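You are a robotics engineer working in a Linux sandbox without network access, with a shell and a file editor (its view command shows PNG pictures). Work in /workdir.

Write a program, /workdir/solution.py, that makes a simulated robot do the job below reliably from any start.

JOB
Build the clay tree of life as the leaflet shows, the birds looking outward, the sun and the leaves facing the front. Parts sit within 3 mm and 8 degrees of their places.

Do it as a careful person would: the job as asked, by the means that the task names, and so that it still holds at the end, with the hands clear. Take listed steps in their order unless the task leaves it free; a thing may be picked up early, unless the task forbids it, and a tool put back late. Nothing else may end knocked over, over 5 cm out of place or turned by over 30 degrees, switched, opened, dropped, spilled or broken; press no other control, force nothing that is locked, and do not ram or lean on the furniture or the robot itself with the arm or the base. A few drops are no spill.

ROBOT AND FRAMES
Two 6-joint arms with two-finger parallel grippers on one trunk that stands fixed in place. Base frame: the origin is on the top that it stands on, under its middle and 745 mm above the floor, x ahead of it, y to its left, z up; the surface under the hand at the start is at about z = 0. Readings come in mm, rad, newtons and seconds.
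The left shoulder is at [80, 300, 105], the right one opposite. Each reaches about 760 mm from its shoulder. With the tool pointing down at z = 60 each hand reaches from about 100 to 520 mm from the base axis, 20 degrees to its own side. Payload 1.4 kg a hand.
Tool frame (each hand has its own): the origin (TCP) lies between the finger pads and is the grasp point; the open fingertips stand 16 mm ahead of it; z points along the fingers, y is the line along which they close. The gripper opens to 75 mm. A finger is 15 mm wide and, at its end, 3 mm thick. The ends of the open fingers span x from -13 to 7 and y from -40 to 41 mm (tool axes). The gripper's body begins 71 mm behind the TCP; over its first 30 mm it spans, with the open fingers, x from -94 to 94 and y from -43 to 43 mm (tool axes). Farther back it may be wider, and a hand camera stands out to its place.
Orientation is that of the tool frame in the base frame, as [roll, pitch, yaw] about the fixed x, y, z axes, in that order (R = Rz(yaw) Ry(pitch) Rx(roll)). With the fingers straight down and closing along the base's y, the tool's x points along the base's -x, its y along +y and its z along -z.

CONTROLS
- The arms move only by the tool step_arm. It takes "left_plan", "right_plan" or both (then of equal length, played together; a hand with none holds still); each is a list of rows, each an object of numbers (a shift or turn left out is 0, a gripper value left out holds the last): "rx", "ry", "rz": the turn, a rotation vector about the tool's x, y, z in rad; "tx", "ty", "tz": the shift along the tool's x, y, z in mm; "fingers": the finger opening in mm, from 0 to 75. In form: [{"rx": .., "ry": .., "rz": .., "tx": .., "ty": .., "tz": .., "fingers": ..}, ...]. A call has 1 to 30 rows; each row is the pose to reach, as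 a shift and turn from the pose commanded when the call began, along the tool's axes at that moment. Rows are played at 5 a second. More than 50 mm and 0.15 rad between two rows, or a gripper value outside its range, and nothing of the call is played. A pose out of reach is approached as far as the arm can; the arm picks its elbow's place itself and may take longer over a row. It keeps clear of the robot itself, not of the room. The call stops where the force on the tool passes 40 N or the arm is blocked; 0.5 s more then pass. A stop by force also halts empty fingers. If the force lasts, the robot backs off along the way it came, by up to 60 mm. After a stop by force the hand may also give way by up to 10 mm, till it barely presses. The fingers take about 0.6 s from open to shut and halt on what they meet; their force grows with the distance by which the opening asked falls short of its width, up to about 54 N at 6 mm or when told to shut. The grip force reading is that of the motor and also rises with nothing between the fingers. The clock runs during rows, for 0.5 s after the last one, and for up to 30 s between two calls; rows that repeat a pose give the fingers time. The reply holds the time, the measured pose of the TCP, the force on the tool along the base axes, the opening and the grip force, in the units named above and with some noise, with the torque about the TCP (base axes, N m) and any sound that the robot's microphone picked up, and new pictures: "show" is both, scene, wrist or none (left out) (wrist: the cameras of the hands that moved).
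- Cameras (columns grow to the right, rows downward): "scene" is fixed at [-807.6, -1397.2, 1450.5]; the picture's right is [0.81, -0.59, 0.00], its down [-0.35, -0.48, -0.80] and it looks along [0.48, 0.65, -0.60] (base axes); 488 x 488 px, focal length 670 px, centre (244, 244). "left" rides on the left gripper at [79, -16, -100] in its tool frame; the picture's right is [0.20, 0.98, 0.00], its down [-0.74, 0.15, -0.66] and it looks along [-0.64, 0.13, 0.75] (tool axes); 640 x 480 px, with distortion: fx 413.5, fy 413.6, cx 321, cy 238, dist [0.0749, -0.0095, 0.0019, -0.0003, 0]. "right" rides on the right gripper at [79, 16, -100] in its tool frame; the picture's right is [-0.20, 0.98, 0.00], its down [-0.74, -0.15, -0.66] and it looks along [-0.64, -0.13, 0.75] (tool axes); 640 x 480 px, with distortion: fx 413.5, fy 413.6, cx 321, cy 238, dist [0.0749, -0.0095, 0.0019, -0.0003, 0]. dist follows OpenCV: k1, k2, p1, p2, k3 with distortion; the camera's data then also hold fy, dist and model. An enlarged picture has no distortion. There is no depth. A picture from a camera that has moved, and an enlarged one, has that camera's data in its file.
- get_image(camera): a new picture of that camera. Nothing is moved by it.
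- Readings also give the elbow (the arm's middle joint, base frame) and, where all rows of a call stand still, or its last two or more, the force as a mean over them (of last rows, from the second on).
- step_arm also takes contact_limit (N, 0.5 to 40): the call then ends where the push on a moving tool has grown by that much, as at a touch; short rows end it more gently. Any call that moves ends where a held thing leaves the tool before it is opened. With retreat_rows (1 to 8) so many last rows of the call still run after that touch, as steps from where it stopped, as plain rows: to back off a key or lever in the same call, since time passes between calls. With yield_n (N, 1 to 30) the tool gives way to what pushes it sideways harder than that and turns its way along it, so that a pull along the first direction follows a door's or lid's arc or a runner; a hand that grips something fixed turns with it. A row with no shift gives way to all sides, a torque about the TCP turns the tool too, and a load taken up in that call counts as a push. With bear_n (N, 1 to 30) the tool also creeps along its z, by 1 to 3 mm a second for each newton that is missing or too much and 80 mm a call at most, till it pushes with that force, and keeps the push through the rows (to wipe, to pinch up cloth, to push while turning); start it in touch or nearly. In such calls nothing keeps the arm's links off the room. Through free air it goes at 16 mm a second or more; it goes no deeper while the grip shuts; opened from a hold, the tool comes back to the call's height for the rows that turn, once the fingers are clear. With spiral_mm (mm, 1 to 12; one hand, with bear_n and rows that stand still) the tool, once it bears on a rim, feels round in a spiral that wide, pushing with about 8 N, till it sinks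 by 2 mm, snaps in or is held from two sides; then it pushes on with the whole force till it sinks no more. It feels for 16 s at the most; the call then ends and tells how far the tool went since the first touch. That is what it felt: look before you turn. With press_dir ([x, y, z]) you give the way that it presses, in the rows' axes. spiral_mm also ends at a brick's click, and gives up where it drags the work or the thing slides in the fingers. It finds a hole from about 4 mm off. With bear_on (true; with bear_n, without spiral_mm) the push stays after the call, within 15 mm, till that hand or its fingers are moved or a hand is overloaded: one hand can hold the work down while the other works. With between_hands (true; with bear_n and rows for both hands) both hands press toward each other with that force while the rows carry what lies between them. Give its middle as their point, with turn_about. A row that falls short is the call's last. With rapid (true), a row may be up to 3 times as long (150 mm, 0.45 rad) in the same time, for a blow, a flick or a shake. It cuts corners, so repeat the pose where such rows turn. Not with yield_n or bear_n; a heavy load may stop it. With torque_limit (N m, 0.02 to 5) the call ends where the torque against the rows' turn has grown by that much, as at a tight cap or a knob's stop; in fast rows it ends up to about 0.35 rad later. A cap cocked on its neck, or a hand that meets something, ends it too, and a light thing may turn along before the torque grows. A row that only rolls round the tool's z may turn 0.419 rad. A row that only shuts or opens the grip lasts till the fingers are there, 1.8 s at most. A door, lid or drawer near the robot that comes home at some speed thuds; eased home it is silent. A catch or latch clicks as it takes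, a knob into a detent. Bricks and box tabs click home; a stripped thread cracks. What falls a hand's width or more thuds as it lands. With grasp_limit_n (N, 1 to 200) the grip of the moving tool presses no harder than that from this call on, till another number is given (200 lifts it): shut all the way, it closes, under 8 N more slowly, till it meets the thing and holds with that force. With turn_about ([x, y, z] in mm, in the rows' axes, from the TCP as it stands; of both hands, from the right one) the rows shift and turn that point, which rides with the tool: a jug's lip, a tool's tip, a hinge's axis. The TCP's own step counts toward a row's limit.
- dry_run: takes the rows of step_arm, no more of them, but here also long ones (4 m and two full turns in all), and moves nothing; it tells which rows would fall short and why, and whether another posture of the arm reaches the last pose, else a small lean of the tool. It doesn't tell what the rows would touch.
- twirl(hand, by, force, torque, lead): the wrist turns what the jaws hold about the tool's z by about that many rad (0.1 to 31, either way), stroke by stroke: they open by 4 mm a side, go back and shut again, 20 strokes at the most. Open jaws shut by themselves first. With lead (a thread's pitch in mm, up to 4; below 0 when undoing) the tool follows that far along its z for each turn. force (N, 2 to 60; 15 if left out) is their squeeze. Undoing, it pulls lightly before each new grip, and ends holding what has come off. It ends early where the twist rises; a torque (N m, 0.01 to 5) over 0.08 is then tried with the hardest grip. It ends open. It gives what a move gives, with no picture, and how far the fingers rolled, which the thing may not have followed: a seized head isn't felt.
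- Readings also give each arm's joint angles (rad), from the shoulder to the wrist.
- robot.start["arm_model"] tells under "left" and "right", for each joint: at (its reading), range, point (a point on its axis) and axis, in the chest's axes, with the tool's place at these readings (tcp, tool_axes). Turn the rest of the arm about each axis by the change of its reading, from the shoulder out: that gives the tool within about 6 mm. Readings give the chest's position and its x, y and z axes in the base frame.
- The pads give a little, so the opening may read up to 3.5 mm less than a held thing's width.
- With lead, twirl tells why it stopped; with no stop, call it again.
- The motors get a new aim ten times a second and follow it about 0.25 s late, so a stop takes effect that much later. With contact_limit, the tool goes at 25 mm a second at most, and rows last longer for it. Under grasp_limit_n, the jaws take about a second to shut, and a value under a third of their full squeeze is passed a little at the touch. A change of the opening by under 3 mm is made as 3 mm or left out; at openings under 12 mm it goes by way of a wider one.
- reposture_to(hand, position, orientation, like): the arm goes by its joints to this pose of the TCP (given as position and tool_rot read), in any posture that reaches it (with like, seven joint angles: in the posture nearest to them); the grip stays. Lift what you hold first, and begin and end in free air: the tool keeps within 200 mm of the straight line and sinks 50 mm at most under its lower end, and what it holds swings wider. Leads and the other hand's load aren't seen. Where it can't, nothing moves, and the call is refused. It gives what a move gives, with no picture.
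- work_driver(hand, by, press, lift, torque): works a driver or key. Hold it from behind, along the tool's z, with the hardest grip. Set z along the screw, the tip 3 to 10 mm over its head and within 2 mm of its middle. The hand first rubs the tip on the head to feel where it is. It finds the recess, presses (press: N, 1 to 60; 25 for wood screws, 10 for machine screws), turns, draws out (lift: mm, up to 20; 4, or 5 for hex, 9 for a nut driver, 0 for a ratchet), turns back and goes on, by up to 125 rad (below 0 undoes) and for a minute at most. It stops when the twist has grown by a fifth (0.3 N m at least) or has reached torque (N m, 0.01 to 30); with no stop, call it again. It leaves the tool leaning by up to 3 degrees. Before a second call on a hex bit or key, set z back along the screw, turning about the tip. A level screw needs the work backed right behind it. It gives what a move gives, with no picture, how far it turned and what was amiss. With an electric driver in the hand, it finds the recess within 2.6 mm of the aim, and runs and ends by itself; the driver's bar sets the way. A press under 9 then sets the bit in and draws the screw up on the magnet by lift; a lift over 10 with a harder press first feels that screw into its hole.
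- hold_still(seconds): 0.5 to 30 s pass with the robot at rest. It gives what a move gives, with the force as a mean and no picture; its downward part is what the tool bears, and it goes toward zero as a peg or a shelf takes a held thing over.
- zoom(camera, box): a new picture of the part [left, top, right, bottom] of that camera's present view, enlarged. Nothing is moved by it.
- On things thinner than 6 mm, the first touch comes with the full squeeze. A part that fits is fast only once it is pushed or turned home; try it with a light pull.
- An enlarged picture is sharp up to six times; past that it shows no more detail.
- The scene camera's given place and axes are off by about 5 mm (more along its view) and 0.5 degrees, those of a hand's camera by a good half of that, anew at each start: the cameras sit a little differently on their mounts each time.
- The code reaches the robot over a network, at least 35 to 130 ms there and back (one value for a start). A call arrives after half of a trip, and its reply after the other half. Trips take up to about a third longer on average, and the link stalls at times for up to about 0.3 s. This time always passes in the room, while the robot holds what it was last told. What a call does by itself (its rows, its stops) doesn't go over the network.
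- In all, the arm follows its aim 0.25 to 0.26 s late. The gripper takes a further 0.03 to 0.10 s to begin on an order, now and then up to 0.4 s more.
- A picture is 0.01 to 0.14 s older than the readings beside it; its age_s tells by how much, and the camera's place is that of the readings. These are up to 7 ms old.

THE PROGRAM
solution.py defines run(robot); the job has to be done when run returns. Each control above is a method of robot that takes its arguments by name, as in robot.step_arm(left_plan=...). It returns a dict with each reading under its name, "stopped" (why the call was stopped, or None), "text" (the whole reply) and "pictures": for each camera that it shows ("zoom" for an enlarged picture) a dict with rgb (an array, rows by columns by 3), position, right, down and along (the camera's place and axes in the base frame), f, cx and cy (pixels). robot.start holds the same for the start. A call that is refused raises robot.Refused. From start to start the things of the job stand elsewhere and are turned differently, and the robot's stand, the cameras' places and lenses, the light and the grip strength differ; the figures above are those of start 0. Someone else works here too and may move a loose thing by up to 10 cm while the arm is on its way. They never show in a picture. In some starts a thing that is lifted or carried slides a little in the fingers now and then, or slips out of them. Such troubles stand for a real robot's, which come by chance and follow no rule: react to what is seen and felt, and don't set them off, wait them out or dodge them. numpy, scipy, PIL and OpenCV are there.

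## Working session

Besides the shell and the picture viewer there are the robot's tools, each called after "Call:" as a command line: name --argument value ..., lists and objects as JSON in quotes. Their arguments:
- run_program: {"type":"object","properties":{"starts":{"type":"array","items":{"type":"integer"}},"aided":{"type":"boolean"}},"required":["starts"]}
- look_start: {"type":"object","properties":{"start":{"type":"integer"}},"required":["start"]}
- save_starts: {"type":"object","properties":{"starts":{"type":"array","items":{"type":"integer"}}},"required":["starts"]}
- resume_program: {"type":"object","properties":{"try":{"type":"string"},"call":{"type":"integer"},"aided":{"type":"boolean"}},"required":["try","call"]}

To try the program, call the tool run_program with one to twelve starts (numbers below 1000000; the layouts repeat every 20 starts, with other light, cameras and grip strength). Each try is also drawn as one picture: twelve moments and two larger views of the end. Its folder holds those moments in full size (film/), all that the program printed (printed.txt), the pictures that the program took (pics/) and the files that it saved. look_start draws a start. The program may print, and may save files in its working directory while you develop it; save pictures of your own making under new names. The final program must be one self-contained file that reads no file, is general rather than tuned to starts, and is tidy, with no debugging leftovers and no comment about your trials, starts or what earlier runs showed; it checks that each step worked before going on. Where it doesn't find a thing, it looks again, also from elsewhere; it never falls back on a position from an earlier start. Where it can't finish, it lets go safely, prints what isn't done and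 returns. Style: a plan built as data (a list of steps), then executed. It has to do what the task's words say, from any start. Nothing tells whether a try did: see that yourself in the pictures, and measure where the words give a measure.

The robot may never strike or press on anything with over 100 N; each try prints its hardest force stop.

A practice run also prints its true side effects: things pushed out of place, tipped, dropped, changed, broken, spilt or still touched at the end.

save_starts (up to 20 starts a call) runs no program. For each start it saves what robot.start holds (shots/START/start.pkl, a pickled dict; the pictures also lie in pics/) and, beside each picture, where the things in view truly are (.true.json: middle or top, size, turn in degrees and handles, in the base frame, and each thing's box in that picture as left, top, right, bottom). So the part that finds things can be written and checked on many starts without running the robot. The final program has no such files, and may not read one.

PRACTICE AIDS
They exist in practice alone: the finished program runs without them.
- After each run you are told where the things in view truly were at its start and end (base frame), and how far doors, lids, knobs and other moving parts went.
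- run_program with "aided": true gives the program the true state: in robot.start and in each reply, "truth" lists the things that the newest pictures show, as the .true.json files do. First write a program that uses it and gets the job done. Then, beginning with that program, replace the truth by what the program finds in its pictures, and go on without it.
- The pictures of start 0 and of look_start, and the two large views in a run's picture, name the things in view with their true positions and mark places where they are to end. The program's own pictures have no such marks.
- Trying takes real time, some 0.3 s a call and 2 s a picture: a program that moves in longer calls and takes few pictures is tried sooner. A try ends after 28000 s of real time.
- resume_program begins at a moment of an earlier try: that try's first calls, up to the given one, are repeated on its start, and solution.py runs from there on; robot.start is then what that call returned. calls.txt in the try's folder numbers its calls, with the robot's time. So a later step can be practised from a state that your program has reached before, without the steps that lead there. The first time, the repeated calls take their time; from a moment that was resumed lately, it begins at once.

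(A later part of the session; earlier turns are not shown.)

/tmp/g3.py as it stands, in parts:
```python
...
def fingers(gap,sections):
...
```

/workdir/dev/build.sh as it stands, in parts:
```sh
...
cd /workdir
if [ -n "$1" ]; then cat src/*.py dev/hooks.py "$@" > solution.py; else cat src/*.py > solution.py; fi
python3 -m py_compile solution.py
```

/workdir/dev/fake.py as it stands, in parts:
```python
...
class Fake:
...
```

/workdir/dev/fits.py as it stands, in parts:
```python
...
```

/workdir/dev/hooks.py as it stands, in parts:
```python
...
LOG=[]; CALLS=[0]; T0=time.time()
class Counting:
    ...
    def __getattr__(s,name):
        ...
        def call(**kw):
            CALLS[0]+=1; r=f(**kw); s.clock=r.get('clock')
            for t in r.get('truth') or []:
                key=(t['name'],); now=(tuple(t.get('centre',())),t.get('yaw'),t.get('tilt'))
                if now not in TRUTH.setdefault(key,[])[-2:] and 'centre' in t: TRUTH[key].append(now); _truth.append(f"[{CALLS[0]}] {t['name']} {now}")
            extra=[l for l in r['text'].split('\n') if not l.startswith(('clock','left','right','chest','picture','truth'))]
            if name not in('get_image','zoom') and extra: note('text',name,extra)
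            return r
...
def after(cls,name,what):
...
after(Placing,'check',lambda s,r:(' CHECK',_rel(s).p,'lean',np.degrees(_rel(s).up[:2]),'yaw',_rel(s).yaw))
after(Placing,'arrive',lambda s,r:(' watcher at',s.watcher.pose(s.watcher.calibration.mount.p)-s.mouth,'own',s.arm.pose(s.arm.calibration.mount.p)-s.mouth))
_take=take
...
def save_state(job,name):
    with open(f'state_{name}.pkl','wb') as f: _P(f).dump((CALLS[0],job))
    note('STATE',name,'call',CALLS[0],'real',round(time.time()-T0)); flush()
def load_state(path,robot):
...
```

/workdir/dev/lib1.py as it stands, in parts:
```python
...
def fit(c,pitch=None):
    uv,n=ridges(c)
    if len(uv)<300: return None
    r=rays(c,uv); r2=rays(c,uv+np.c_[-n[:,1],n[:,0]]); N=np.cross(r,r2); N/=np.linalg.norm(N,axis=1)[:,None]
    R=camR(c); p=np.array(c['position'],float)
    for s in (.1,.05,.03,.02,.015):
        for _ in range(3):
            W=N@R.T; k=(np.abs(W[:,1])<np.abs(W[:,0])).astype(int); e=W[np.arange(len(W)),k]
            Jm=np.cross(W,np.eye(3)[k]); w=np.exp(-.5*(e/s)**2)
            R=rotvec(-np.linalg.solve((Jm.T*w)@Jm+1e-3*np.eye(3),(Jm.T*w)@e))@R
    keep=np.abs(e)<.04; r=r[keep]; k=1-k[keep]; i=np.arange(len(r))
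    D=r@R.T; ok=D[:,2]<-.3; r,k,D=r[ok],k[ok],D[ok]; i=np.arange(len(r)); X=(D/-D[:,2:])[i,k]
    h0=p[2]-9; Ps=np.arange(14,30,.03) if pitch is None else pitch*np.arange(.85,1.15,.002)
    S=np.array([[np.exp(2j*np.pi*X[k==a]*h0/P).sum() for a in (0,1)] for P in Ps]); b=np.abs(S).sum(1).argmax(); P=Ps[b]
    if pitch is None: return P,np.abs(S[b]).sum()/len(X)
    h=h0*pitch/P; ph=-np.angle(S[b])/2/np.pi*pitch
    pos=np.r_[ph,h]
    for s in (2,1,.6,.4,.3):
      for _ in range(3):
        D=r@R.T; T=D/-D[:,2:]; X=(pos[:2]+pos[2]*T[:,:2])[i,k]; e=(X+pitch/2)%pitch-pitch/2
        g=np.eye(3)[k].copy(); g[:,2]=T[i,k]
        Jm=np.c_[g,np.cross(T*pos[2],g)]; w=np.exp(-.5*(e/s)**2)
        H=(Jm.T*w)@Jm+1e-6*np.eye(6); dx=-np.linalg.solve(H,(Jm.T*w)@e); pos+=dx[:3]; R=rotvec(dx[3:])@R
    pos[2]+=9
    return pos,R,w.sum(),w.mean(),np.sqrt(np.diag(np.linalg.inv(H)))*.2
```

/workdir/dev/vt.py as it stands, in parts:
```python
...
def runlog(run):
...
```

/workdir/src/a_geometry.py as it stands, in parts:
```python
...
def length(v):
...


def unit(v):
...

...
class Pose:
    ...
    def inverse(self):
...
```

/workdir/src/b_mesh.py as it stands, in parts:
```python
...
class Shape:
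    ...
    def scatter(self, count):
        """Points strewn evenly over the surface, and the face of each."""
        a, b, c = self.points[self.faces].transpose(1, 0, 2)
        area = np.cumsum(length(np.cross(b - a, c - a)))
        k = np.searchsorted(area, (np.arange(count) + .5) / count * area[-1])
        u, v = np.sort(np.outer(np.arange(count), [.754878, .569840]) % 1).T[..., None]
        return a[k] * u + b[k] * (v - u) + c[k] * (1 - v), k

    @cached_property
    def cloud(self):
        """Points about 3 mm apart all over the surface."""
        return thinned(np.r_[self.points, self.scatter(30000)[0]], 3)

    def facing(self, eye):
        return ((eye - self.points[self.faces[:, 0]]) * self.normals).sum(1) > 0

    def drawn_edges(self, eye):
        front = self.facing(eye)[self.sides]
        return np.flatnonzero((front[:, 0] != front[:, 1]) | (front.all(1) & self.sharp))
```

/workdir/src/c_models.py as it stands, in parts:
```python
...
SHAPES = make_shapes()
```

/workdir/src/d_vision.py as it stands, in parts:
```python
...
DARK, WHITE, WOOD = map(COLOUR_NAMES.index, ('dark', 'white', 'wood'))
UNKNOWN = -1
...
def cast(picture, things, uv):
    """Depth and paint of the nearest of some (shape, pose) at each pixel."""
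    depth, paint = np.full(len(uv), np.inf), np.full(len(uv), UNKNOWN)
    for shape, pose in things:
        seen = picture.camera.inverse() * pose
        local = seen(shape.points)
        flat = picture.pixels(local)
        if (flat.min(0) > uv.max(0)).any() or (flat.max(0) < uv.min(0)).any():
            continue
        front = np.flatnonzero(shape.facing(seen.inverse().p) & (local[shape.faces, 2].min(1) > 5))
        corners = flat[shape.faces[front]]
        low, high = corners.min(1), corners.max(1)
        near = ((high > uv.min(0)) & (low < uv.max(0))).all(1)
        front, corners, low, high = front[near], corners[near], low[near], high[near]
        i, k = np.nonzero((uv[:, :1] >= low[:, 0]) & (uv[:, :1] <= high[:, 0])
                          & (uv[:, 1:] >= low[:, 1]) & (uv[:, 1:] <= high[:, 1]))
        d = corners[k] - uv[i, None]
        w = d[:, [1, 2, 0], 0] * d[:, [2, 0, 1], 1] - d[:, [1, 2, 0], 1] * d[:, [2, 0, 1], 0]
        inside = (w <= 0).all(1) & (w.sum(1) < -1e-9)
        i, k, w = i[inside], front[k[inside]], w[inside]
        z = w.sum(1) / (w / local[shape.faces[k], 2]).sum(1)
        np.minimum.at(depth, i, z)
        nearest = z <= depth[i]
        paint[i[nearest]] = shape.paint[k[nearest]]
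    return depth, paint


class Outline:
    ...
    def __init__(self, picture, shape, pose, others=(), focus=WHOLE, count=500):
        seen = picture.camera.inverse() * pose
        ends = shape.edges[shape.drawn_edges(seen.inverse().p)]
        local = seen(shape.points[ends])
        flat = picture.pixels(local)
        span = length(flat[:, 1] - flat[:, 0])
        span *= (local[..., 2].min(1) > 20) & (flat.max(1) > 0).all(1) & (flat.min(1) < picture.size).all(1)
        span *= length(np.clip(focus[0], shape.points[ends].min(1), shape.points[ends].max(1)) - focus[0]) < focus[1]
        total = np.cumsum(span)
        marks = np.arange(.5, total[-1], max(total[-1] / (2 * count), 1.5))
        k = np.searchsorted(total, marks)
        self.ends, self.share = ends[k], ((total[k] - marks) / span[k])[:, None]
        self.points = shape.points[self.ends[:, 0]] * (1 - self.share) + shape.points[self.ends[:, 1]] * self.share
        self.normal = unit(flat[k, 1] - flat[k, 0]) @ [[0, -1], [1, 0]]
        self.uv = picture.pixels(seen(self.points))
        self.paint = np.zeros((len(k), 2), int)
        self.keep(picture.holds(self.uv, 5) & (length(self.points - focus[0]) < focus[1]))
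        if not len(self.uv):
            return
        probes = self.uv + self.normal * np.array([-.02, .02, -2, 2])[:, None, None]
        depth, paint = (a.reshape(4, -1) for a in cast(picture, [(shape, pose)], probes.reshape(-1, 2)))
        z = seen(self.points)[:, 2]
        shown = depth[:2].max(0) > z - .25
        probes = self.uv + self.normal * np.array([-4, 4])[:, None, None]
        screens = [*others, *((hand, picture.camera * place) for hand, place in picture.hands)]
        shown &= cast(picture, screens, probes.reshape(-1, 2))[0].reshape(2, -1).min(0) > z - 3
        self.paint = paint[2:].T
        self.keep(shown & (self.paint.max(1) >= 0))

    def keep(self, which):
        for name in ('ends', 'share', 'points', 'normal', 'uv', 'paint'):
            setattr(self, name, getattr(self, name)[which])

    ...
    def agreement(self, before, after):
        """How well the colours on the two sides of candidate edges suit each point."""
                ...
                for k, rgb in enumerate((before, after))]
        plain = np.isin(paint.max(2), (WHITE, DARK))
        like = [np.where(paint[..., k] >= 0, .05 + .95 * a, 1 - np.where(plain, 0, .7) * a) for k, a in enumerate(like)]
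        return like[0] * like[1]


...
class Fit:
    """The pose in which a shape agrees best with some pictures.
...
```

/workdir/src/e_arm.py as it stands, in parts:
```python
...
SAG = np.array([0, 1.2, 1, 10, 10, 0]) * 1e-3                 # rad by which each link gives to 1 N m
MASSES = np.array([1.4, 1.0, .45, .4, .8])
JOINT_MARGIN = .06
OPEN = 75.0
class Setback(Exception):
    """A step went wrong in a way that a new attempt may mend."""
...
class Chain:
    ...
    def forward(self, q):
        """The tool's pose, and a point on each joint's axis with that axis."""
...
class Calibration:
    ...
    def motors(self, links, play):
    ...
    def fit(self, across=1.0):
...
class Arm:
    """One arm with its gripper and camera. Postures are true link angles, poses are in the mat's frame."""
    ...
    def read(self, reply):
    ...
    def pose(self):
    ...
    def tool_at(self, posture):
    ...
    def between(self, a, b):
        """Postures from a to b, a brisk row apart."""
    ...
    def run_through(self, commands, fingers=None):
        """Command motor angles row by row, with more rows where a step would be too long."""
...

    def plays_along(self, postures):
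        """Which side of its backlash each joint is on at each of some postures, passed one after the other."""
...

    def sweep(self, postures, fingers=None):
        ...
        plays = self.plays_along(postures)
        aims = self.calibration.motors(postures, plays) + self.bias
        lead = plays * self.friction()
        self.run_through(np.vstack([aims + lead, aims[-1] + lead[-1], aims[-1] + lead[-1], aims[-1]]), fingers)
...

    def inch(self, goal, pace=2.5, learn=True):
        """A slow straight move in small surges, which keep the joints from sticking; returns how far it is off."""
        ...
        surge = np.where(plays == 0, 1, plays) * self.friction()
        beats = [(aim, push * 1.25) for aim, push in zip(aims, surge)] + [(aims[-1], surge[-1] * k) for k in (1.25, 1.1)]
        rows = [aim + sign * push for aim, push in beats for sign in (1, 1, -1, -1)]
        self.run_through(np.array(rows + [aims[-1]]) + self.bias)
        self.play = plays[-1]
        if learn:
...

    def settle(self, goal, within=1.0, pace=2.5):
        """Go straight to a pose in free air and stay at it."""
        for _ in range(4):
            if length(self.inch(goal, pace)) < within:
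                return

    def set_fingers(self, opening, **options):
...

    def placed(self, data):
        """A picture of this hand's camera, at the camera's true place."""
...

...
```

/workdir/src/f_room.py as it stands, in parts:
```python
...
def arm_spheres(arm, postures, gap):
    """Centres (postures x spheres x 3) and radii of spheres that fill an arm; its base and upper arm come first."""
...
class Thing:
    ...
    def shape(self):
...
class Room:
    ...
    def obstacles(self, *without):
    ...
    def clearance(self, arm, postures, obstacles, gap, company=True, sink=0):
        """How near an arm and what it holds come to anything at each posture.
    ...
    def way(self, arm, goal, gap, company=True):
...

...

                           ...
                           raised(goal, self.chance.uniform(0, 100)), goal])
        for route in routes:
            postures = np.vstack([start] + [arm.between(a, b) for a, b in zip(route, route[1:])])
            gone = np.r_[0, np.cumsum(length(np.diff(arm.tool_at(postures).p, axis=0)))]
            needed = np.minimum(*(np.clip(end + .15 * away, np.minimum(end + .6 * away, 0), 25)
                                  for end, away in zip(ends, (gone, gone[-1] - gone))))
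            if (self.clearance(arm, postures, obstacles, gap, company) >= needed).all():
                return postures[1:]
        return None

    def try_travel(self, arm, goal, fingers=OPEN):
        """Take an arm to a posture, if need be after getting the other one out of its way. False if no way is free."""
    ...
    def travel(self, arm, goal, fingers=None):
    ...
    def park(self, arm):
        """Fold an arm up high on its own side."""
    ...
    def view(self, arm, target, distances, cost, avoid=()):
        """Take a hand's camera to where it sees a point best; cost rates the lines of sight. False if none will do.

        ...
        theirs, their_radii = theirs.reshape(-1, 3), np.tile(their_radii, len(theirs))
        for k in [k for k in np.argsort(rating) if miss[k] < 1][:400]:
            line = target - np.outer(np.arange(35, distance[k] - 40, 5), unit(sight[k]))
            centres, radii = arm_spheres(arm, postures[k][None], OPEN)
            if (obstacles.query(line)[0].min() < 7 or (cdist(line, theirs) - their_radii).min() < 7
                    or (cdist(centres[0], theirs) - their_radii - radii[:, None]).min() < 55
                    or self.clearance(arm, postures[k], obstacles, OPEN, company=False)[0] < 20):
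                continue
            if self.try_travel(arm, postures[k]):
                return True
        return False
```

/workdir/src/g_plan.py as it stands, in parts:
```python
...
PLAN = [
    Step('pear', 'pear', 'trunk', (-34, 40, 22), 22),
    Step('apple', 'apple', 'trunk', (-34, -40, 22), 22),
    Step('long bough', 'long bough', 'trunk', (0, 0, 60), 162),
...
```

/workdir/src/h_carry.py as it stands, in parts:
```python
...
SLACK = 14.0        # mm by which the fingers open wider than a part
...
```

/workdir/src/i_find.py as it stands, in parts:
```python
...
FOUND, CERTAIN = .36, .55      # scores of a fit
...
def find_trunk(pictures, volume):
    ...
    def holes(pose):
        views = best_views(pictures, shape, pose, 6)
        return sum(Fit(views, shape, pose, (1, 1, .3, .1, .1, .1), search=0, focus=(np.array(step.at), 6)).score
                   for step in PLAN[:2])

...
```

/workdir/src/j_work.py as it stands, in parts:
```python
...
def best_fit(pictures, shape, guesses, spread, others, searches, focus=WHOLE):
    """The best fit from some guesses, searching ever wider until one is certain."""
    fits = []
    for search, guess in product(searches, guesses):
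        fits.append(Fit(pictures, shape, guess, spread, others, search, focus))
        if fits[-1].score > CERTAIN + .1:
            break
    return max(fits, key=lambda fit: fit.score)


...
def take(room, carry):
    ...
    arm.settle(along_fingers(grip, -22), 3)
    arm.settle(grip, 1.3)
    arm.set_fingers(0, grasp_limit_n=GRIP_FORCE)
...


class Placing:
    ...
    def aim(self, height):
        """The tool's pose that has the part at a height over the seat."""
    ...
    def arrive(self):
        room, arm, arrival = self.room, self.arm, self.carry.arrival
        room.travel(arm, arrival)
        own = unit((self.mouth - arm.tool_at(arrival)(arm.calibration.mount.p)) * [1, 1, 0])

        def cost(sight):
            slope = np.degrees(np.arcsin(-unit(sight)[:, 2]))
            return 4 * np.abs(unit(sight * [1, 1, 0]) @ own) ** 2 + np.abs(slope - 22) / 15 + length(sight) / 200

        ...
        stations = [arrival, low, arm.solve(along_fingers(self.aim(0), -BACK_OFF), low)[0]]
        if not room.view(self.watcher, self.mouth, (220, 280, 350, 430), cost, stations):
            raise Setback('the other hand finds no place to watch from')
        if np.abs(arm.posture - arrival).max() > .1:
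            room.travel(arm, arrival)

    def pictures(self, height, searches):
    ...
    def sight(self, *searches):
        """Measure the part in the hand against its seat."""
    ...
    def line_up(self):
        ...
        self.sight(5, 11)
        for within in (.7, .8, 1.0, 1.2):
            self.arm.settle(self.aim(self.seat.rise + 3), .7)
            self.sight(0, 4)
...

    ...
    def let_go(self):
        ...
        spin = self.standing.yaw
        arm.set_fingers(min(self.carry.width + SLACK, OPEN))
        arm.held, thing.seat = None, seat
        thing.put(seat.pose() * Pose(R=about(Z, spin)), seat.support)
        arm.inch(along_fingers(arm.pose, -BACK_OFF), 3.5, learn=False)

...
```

View /workdir/runs/013_start0/film.png

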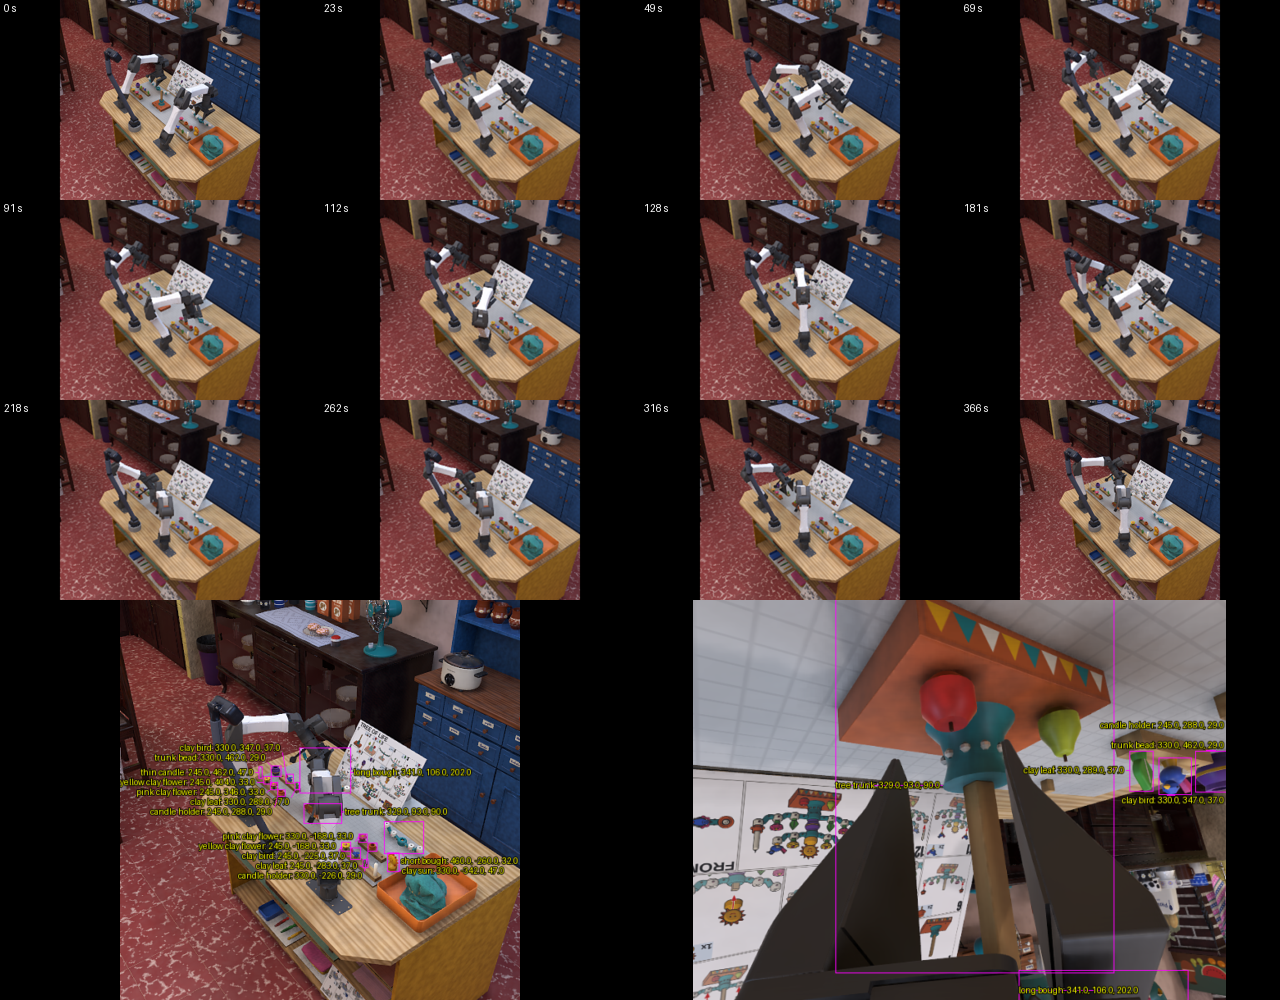

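```bash
cd /workdir/dev; cat > /tmp/a.py <<'EOF'
import sys; sys.path.insert(0,'/workdir/dev')
from fake import *
L=runlog('013_start0'); robot=Fake(); arm=Arm(robot,'left')
for e in L:
    if e['t']=='pic' and e['side']=='left' and e['call'] in(59,67,70,74,80,85,88,93,125,130):
        tool,piv,ax=arm.chain.forward(e['motors']); tau=(np.cross(tool.p-piv,-Z)*ax).sum(-1)*1e-3
        print(e['call'],'err',(e['motors']-e['cmd'])*1e3,'lever',tau)
for k,s in SHAPES.items():
    a,b,c=s.points[s.faces].transpose(1,0,2); print(k,round((np.cross(a,b)*c).sum()/6e3,1),end=' | ')
import pickle
EOF
python3 /tmp/a.py; python3 fits.py 013_start0 370 72 77w 106 116w 118 146 151w
```

```text
59 err [ 1.27 -7.93  5.14 -1.14 -2.14 -8.61] lever [ 0.    0.25  0.26  0.01 -0.06 -0.  ]
67 err [-0.72  1.66  5.65 -3.06  0.54 -5.59] lever [ 0.    0.26  0.27  0.02 -0.06 -0.  ]
70 err [ 1.92  6.87 -1.21  8.09  2.31  2.86] lever [ 0.    0.26  0.35  0.1   0.02 -0.  ]
74 err [ 2.41 -0.36  2.23  8.38  3.13  0.26] lever [ 0.    0.27  0.35  0.1   0.01 -0.  ]
80 err [ 1.16 -1.9   5.86  7.82  1.64 -0.84] lever [ 0.    0.27  0.35  0.1   0.02 -0.  ]
85 err [ 1.27  1.27  2.65  5.14  0.68 -0.6 ] lever [ 0.    0.27  0.35  0.1   0.02 -0.  ]
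88 err [-1.51 -0.58  0.71  6.38 -0.17 -1.03] lever [ 0.    0.27  0.35  0.1   0.02 -0.  ]
93 err [ 2.85  0.76  7.12 -2.95  5.08  0.82] lever [ 0.    0.24  0.36  0.1   0.02 -0.  ]
125 err [  2.07 -13.44   9.98  -2.5    4.29  -1.45] lever [ 0.    0.36  0.24 -0.01  0.09  0.  ]
130 err [-1.23 11.   14.67 -2.83 13.55 -0.87] lever [ 0.    0.37  0.24 -0.    0.09  0.  ]
peg rack 28.8 | candle rack 28.8 | trunk 372.3 | long bough 100.6 | short bough 71.1 | bead 24.8 | sun 46.9 | holder 8.7 | candle 11.0 | pink flower 11.6 | yellow flower 11.6 | pear 9.1 | apple 10.4 | leaf 4.3 | bird 10.3 | 
```

View /tmp/m.png

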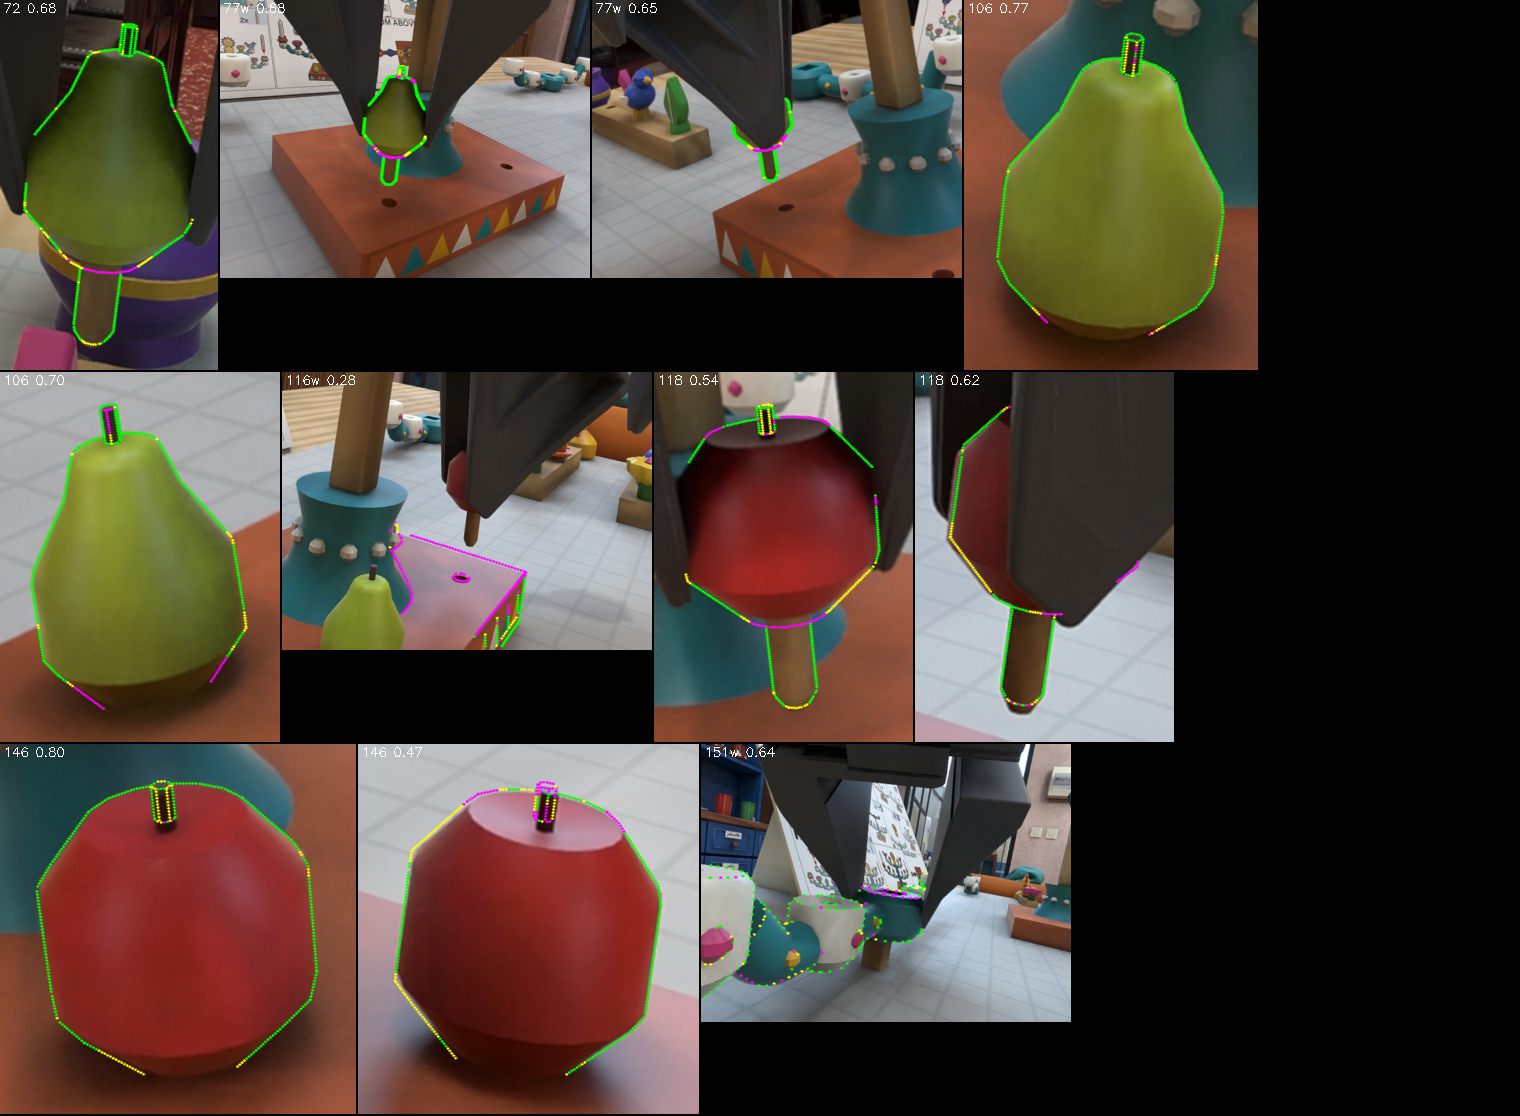

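```bash
cd /workdir; cat > dev/ed.py <<'EOF'
def rep(path,*pairs):
    path='/workdir/'+path; s=open(path).read()
    for a,b in zip(pairs[::2],pairs[1::2]):
        assert s.count(a)==1,(s.count(a),a); s=s.replace(a,b)
    open(path,'w').write(s)
EOF
cd dev; python3 - <<'EOF'
from ed import rep
rep('src/b_mesh.py','''    @cached_property
    def cloud(self):''','''    @cached_property
    def volume(self):
        a, b, c = self.points[self.faces].transpose(1, 0, 2)
        return (np.cross(a, b) * c).sum() / 6

    @cached_property
    def cloud(self):''')
rep('src/d_vision.py','''    """Depth and paint of the nearest of some (shape, pose) at each pixel."""
    depth, paint = np.full(len(uv), np.inf), np.full(len(uv), UNKNOWN)''','''    """Depth and face of the nearest of some (shape, pose) at each pixel."""
    depth, face = np.full(len(uv), np.inf), np.full(len(uv), UNKNOWN)''',
'''        paint[i[nearest]] = shape.paint[k[nearest]]
    return depth, paint''','''        face[i[nearest]] = k[nearest]
    return depth, face''',
'''        self.paint = np.zeros((len(k), 2), int)
''','''        self.paint = self.glare = np.zeros((len(k), 2), int)
''',
'''        depth, paint = (a.reshape(4, -1)''','''        depth, face = (a.reshape(4, -1)''',
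'''        self.paint = paint[2:].T
''','''        face = face[2:].T
        self.paint = np.where(face >= 0, shape.paint[face], UNKNOWN)
        grazing = (shape.normals[face] * unit(seen.inverse().p - self.points)[:, None]).sum(-1)
        self.glare = (face >= 0) * (shape.normals[face] @ pose.R[2] > .6) * np.clip(3.2 - 5 * grazing, 0, .7)
''',
"""'uv', 'paint'):""","""'uv', 'paint', 'glare'):""",
'''        plain = np.isin(paint.max(2), (WHITE, DARK))
''','''        like = [np.maximum(a, self.glare[:, None, k] * np.clip(rgb.mean(-1) / 30 - 3, 0, 1))     # tops mirror the light
                for k, (a, rgb) in enumerate(zip(like, (before, after)))]
        plain = np.isin(paint.max(2), (WHITE, DARK))
''')
rep('src/e_arm.py','''MASSES =''','''DROOP = np.array([0, 3, 4.5, 11, 12, 0]) * 1e-10              # rad for each mm^3 of clay held and mm of its lever
MASSES =''',
'''    def plays_along(self, postures):''','''    def trim(self, postures):
        """What to add to the motors' aims: what was learnt of their errors, and a lead against the load in the hand."""
        if not self.held:
            return self.bias
        tool, pivots, axes = self.chain.forward(postures)
        levers = (np.cross(tool.p[..., None, :] - pivots, -Z) * axes).sum(-1)
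        return self.bias - DROOP * self.held.shape.volume * levers

    def plays_along(self, postures):''',
'''self.calibration.motors(postures, plays) + self.bias
''','''self.calibration.motors(postures, plays) + self.trim(postures)
''',
'''        beats = [(aim, push * 1.25) for aim, push in zip(aims, surge)] + [(aims[-1], surge[-1] * k) for k in (1.25, 1.1)]
        rows = [aim + sign * push for aim, push in beats for sign in (1, 1, -1, -1)]
        self.run_through(np.array(rows + [aims[-1]]) + self.bias)
''','''        line = aims + self.trim(postures)
        beats = [(aim, push * 1.25) for aim, push in zip(line, surge)] + [(line[-1], surge[-1] * k) for k in (1.25, 1.1)]
        self.run_through([aim + sign * push for aim, push in beats for sign in (1, 1, -1, -1)] + [line[-1]])
''',
'''    def settle(self, goal, within=1.0, pace=2.5):
        """Go straight to a pose in free air and stay at it."""
        for _ in range(4):
            if length(self.inch(goal, pace)) < within:
                return
''','''    def settle(self, goal, within, pace=2.5):
        """Go straight to a pose in free air, and try again while it is missed by more than within (mm, or x, y, z)."""
        for _ in range(3):
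            if length(self.inch(goal, pace) / within) < 1:
                return
''',
'''    def placed(self, data):''','''    def release(self, opening):
        """Let what is held rest where it is, and open the fingers."""
        self.held = None
        self.run_through([self.motors + self.bias] * 3, opening)

    def placed(self, data):''')
rep('src/f_room.py','''        for route in routes:
            postures = np.vstack([start] + [arm.between(a, b) for a, b in zip(route, route[1:])])
            gone = np.r_[0, np.cumsum(length(np.diff(arm.tool_at(postures).p, axis=0)))]
            needed = np.minimum(*(np.clip(end + .15 * away, np.minimum(end + .6 * away, 0), 25)
                                  for end, away in zip(ends, (gone, gone[-1] - gone))))
            if (self.clearance(arm, postures, obstacles, gap, company) >= needed).all():
                return postures[1:]
        return None
''','''        best, fallback = .15, None
        for number, route in enumerate(routes):
            postures = np.vstack([start] + [arm.between(a, b) for a, b in zip(route, route[1:])])
            gone = np.r_[0, np.cumsum(length(np.diff(arm.tool_at(postures).p, axis=0)))]
            free = self.clearance(arm, postures, obstacles, gap, company)
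            # How fast the room round the arm must grow, from one end or the other, for each posture to be allowed.
            rates = [(free - end) / (away + 1e-6) * np.where(free < 0, .25, 1)
                     for end, away in zip(ends, (gone, gone[-1] - gone))]
            rate = np.where(free < 25, np.maximum(*rates), 1).min()
            if rate > best:
                best, fallback = rate, postures[1:]
            if fallback is not None and (best > .45 or number >= 24):
                break
        return fallback
''',
'''        for k in [k for k in np.argsort(rating) if miss[k] < 1][:400]:
            line = target - np.outer(np.arange(35, distance[k] - 40, 5), unit(sight[k]))
            centres, radii = arm_spheres(arm, postures[k][None], OPEN)
            if (obstacles.query(line)[0].min() < 7 or (cdist(line, theirs) - their_radii).min() < 7
                    or (cdist(centres[0], theirs) - their_radii - radii[:, None]).min() < 55
                    or self.clearance(arm, postures[k], obstacles, OPEN, company=False)[0] < 20):
                continue
            if self.try_travel(arm, postures[k]):
                return True
        return False
''','''
        def fits(k):
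            line = target - np.outer(np.arange(35, distance[k] - 40, 5), unit(sight[k]))
            centres, radii = arm_spheres(arm, postures[k][None], OPEN)
            return (obstacles.query(line)[0].min() > 7 and (cdist(line, theirs) - their_radii).min() > 7
                    and self.clearance(arm, postures[k], obstacles, OPEN, company=False)[0] > 20
                    and (cdist(centres[0], theirs) - their_radii - radii[:, None]).min() > 55)

        places = filter(fits, [k for k in np.argsort(rating) if miss[k] < 1][:800])
        return any(self.try_travel(arm, postures[k]) for k in islice(places, 6))
''')
rep('src/g_plan.py','(-34, 40, 22)','(-34, 40, 20)','(-34, -40, 22)','(-34, -40, 20)')
rep('src/i_find.py','focus=(np.array(step.at), 6)).score','focus=(np.array(step.at), 7)).score')
rep('src/j_work.py','''        room.travel(arm, arrival)
        own =''','''        own =''',
'''        if not room.view(self.watcher, self.mouth, (220, 280, 350, 430), cost, stations):
            raise Setback('the other hand finds no place to watch from')
        if np.abs(arm.posture - arrival).max() > .1:
            room.travel(arm, arrival)
''','''        for _ in range(3):
            if not room.view(self.watcher, self.mouth, (220, 280, 350, 430), cost, stations):
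                room.park(self.watcher)
                continue
            post = self.watcher.posture
            if np.abs(arm.posture - arrival).max() > .1:
                room.travel(arm, arrival)
            if np.abs(self.watcher.posture - post).max() < .1:
                return
        raise Setback('the other hand finds no place to watch from')
''',
'np.abs(slope - 22)','np.abs(slope - 25)',
'arm.settle(grip, 1.3)','arm.settle(grip, 1.6)',
'''(.7, .8, 1.0, 1.2):
            self.arm.settle(self.aim(self.seat.rise + 3), .7)''','''(.9, 1.0, 1.2, 1.4):
            self.arm.settle(self.aim(self.seat.rise + 3), (.9, .9, 2))''',
'''        arm.set_fingers(min(self.carry.width + SLACK, OPEN))
        arm.held, thing.seat = None, seat
''','''        arm.release(min(self.carry.width + SLACK, OPEN))
        thing.seat = seat
''',
'''    """The best fit from some guesses, searching ever wider until one is certain."""
    fits = []
    for search, guess in product(searches, guesses):
        fits.append(Fit(pictures, shape, guess, spread, others, search, focus))
        if fits[-1].score > CERTAIN + .1:
            break
''','''    """The best fit from some guesses, searching ever wider until one is certain."""
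    fits = []
    for search in searches:
        fits += [Fit(pictures, shape, guess, spread, others, search, focus) for guess in guesses]
        if max(fit.score for fit in fits) > CERTAIN:
            break
''')
rep('dev/hooks.py','''CALLS[0]+=1; r=f(**kw); s.clock=r.get('clock')''','''CALLS[0]+=1; t0=time.time(); r=f(**kw); s.clock=r.get('clock'); TIMES[name]+=time.time()-t0''',
'LOG=[];','TIMES=Counter(); LOG=[];',
"""'real',round(time.time()-T0));""","""'real',round(time.time()-T0),'cpu',round(time.process_time()),{k:round(v) for k,v in TIMES.items()});""")
rep('dev/hooks.py',"after(Placing,'arrive'","after(Arm,'sweep',lambda s,r,P,*a:('  sweep',s.side,len(P),'off',s.pose.p-s.tool_at(P[-1]).p))\nafter(Placing,'arrive'")
EOF
python3 fits.py 013_start0 370 116wr 118r 146r 77r; cat > /workdir/dev/lg.sh <<'EOF'
#!/bin/sh
# lg.sh RUN : short log
grep -v "found\|  inch\|fit#\|  sweep\|text step_arm" /workdir/runs/$1/log.txt | cut -c1-${2:-160}
EOF
chmod +x lg.sh; cd ..; dev/go.sh 18
```

```text
(no output)
```

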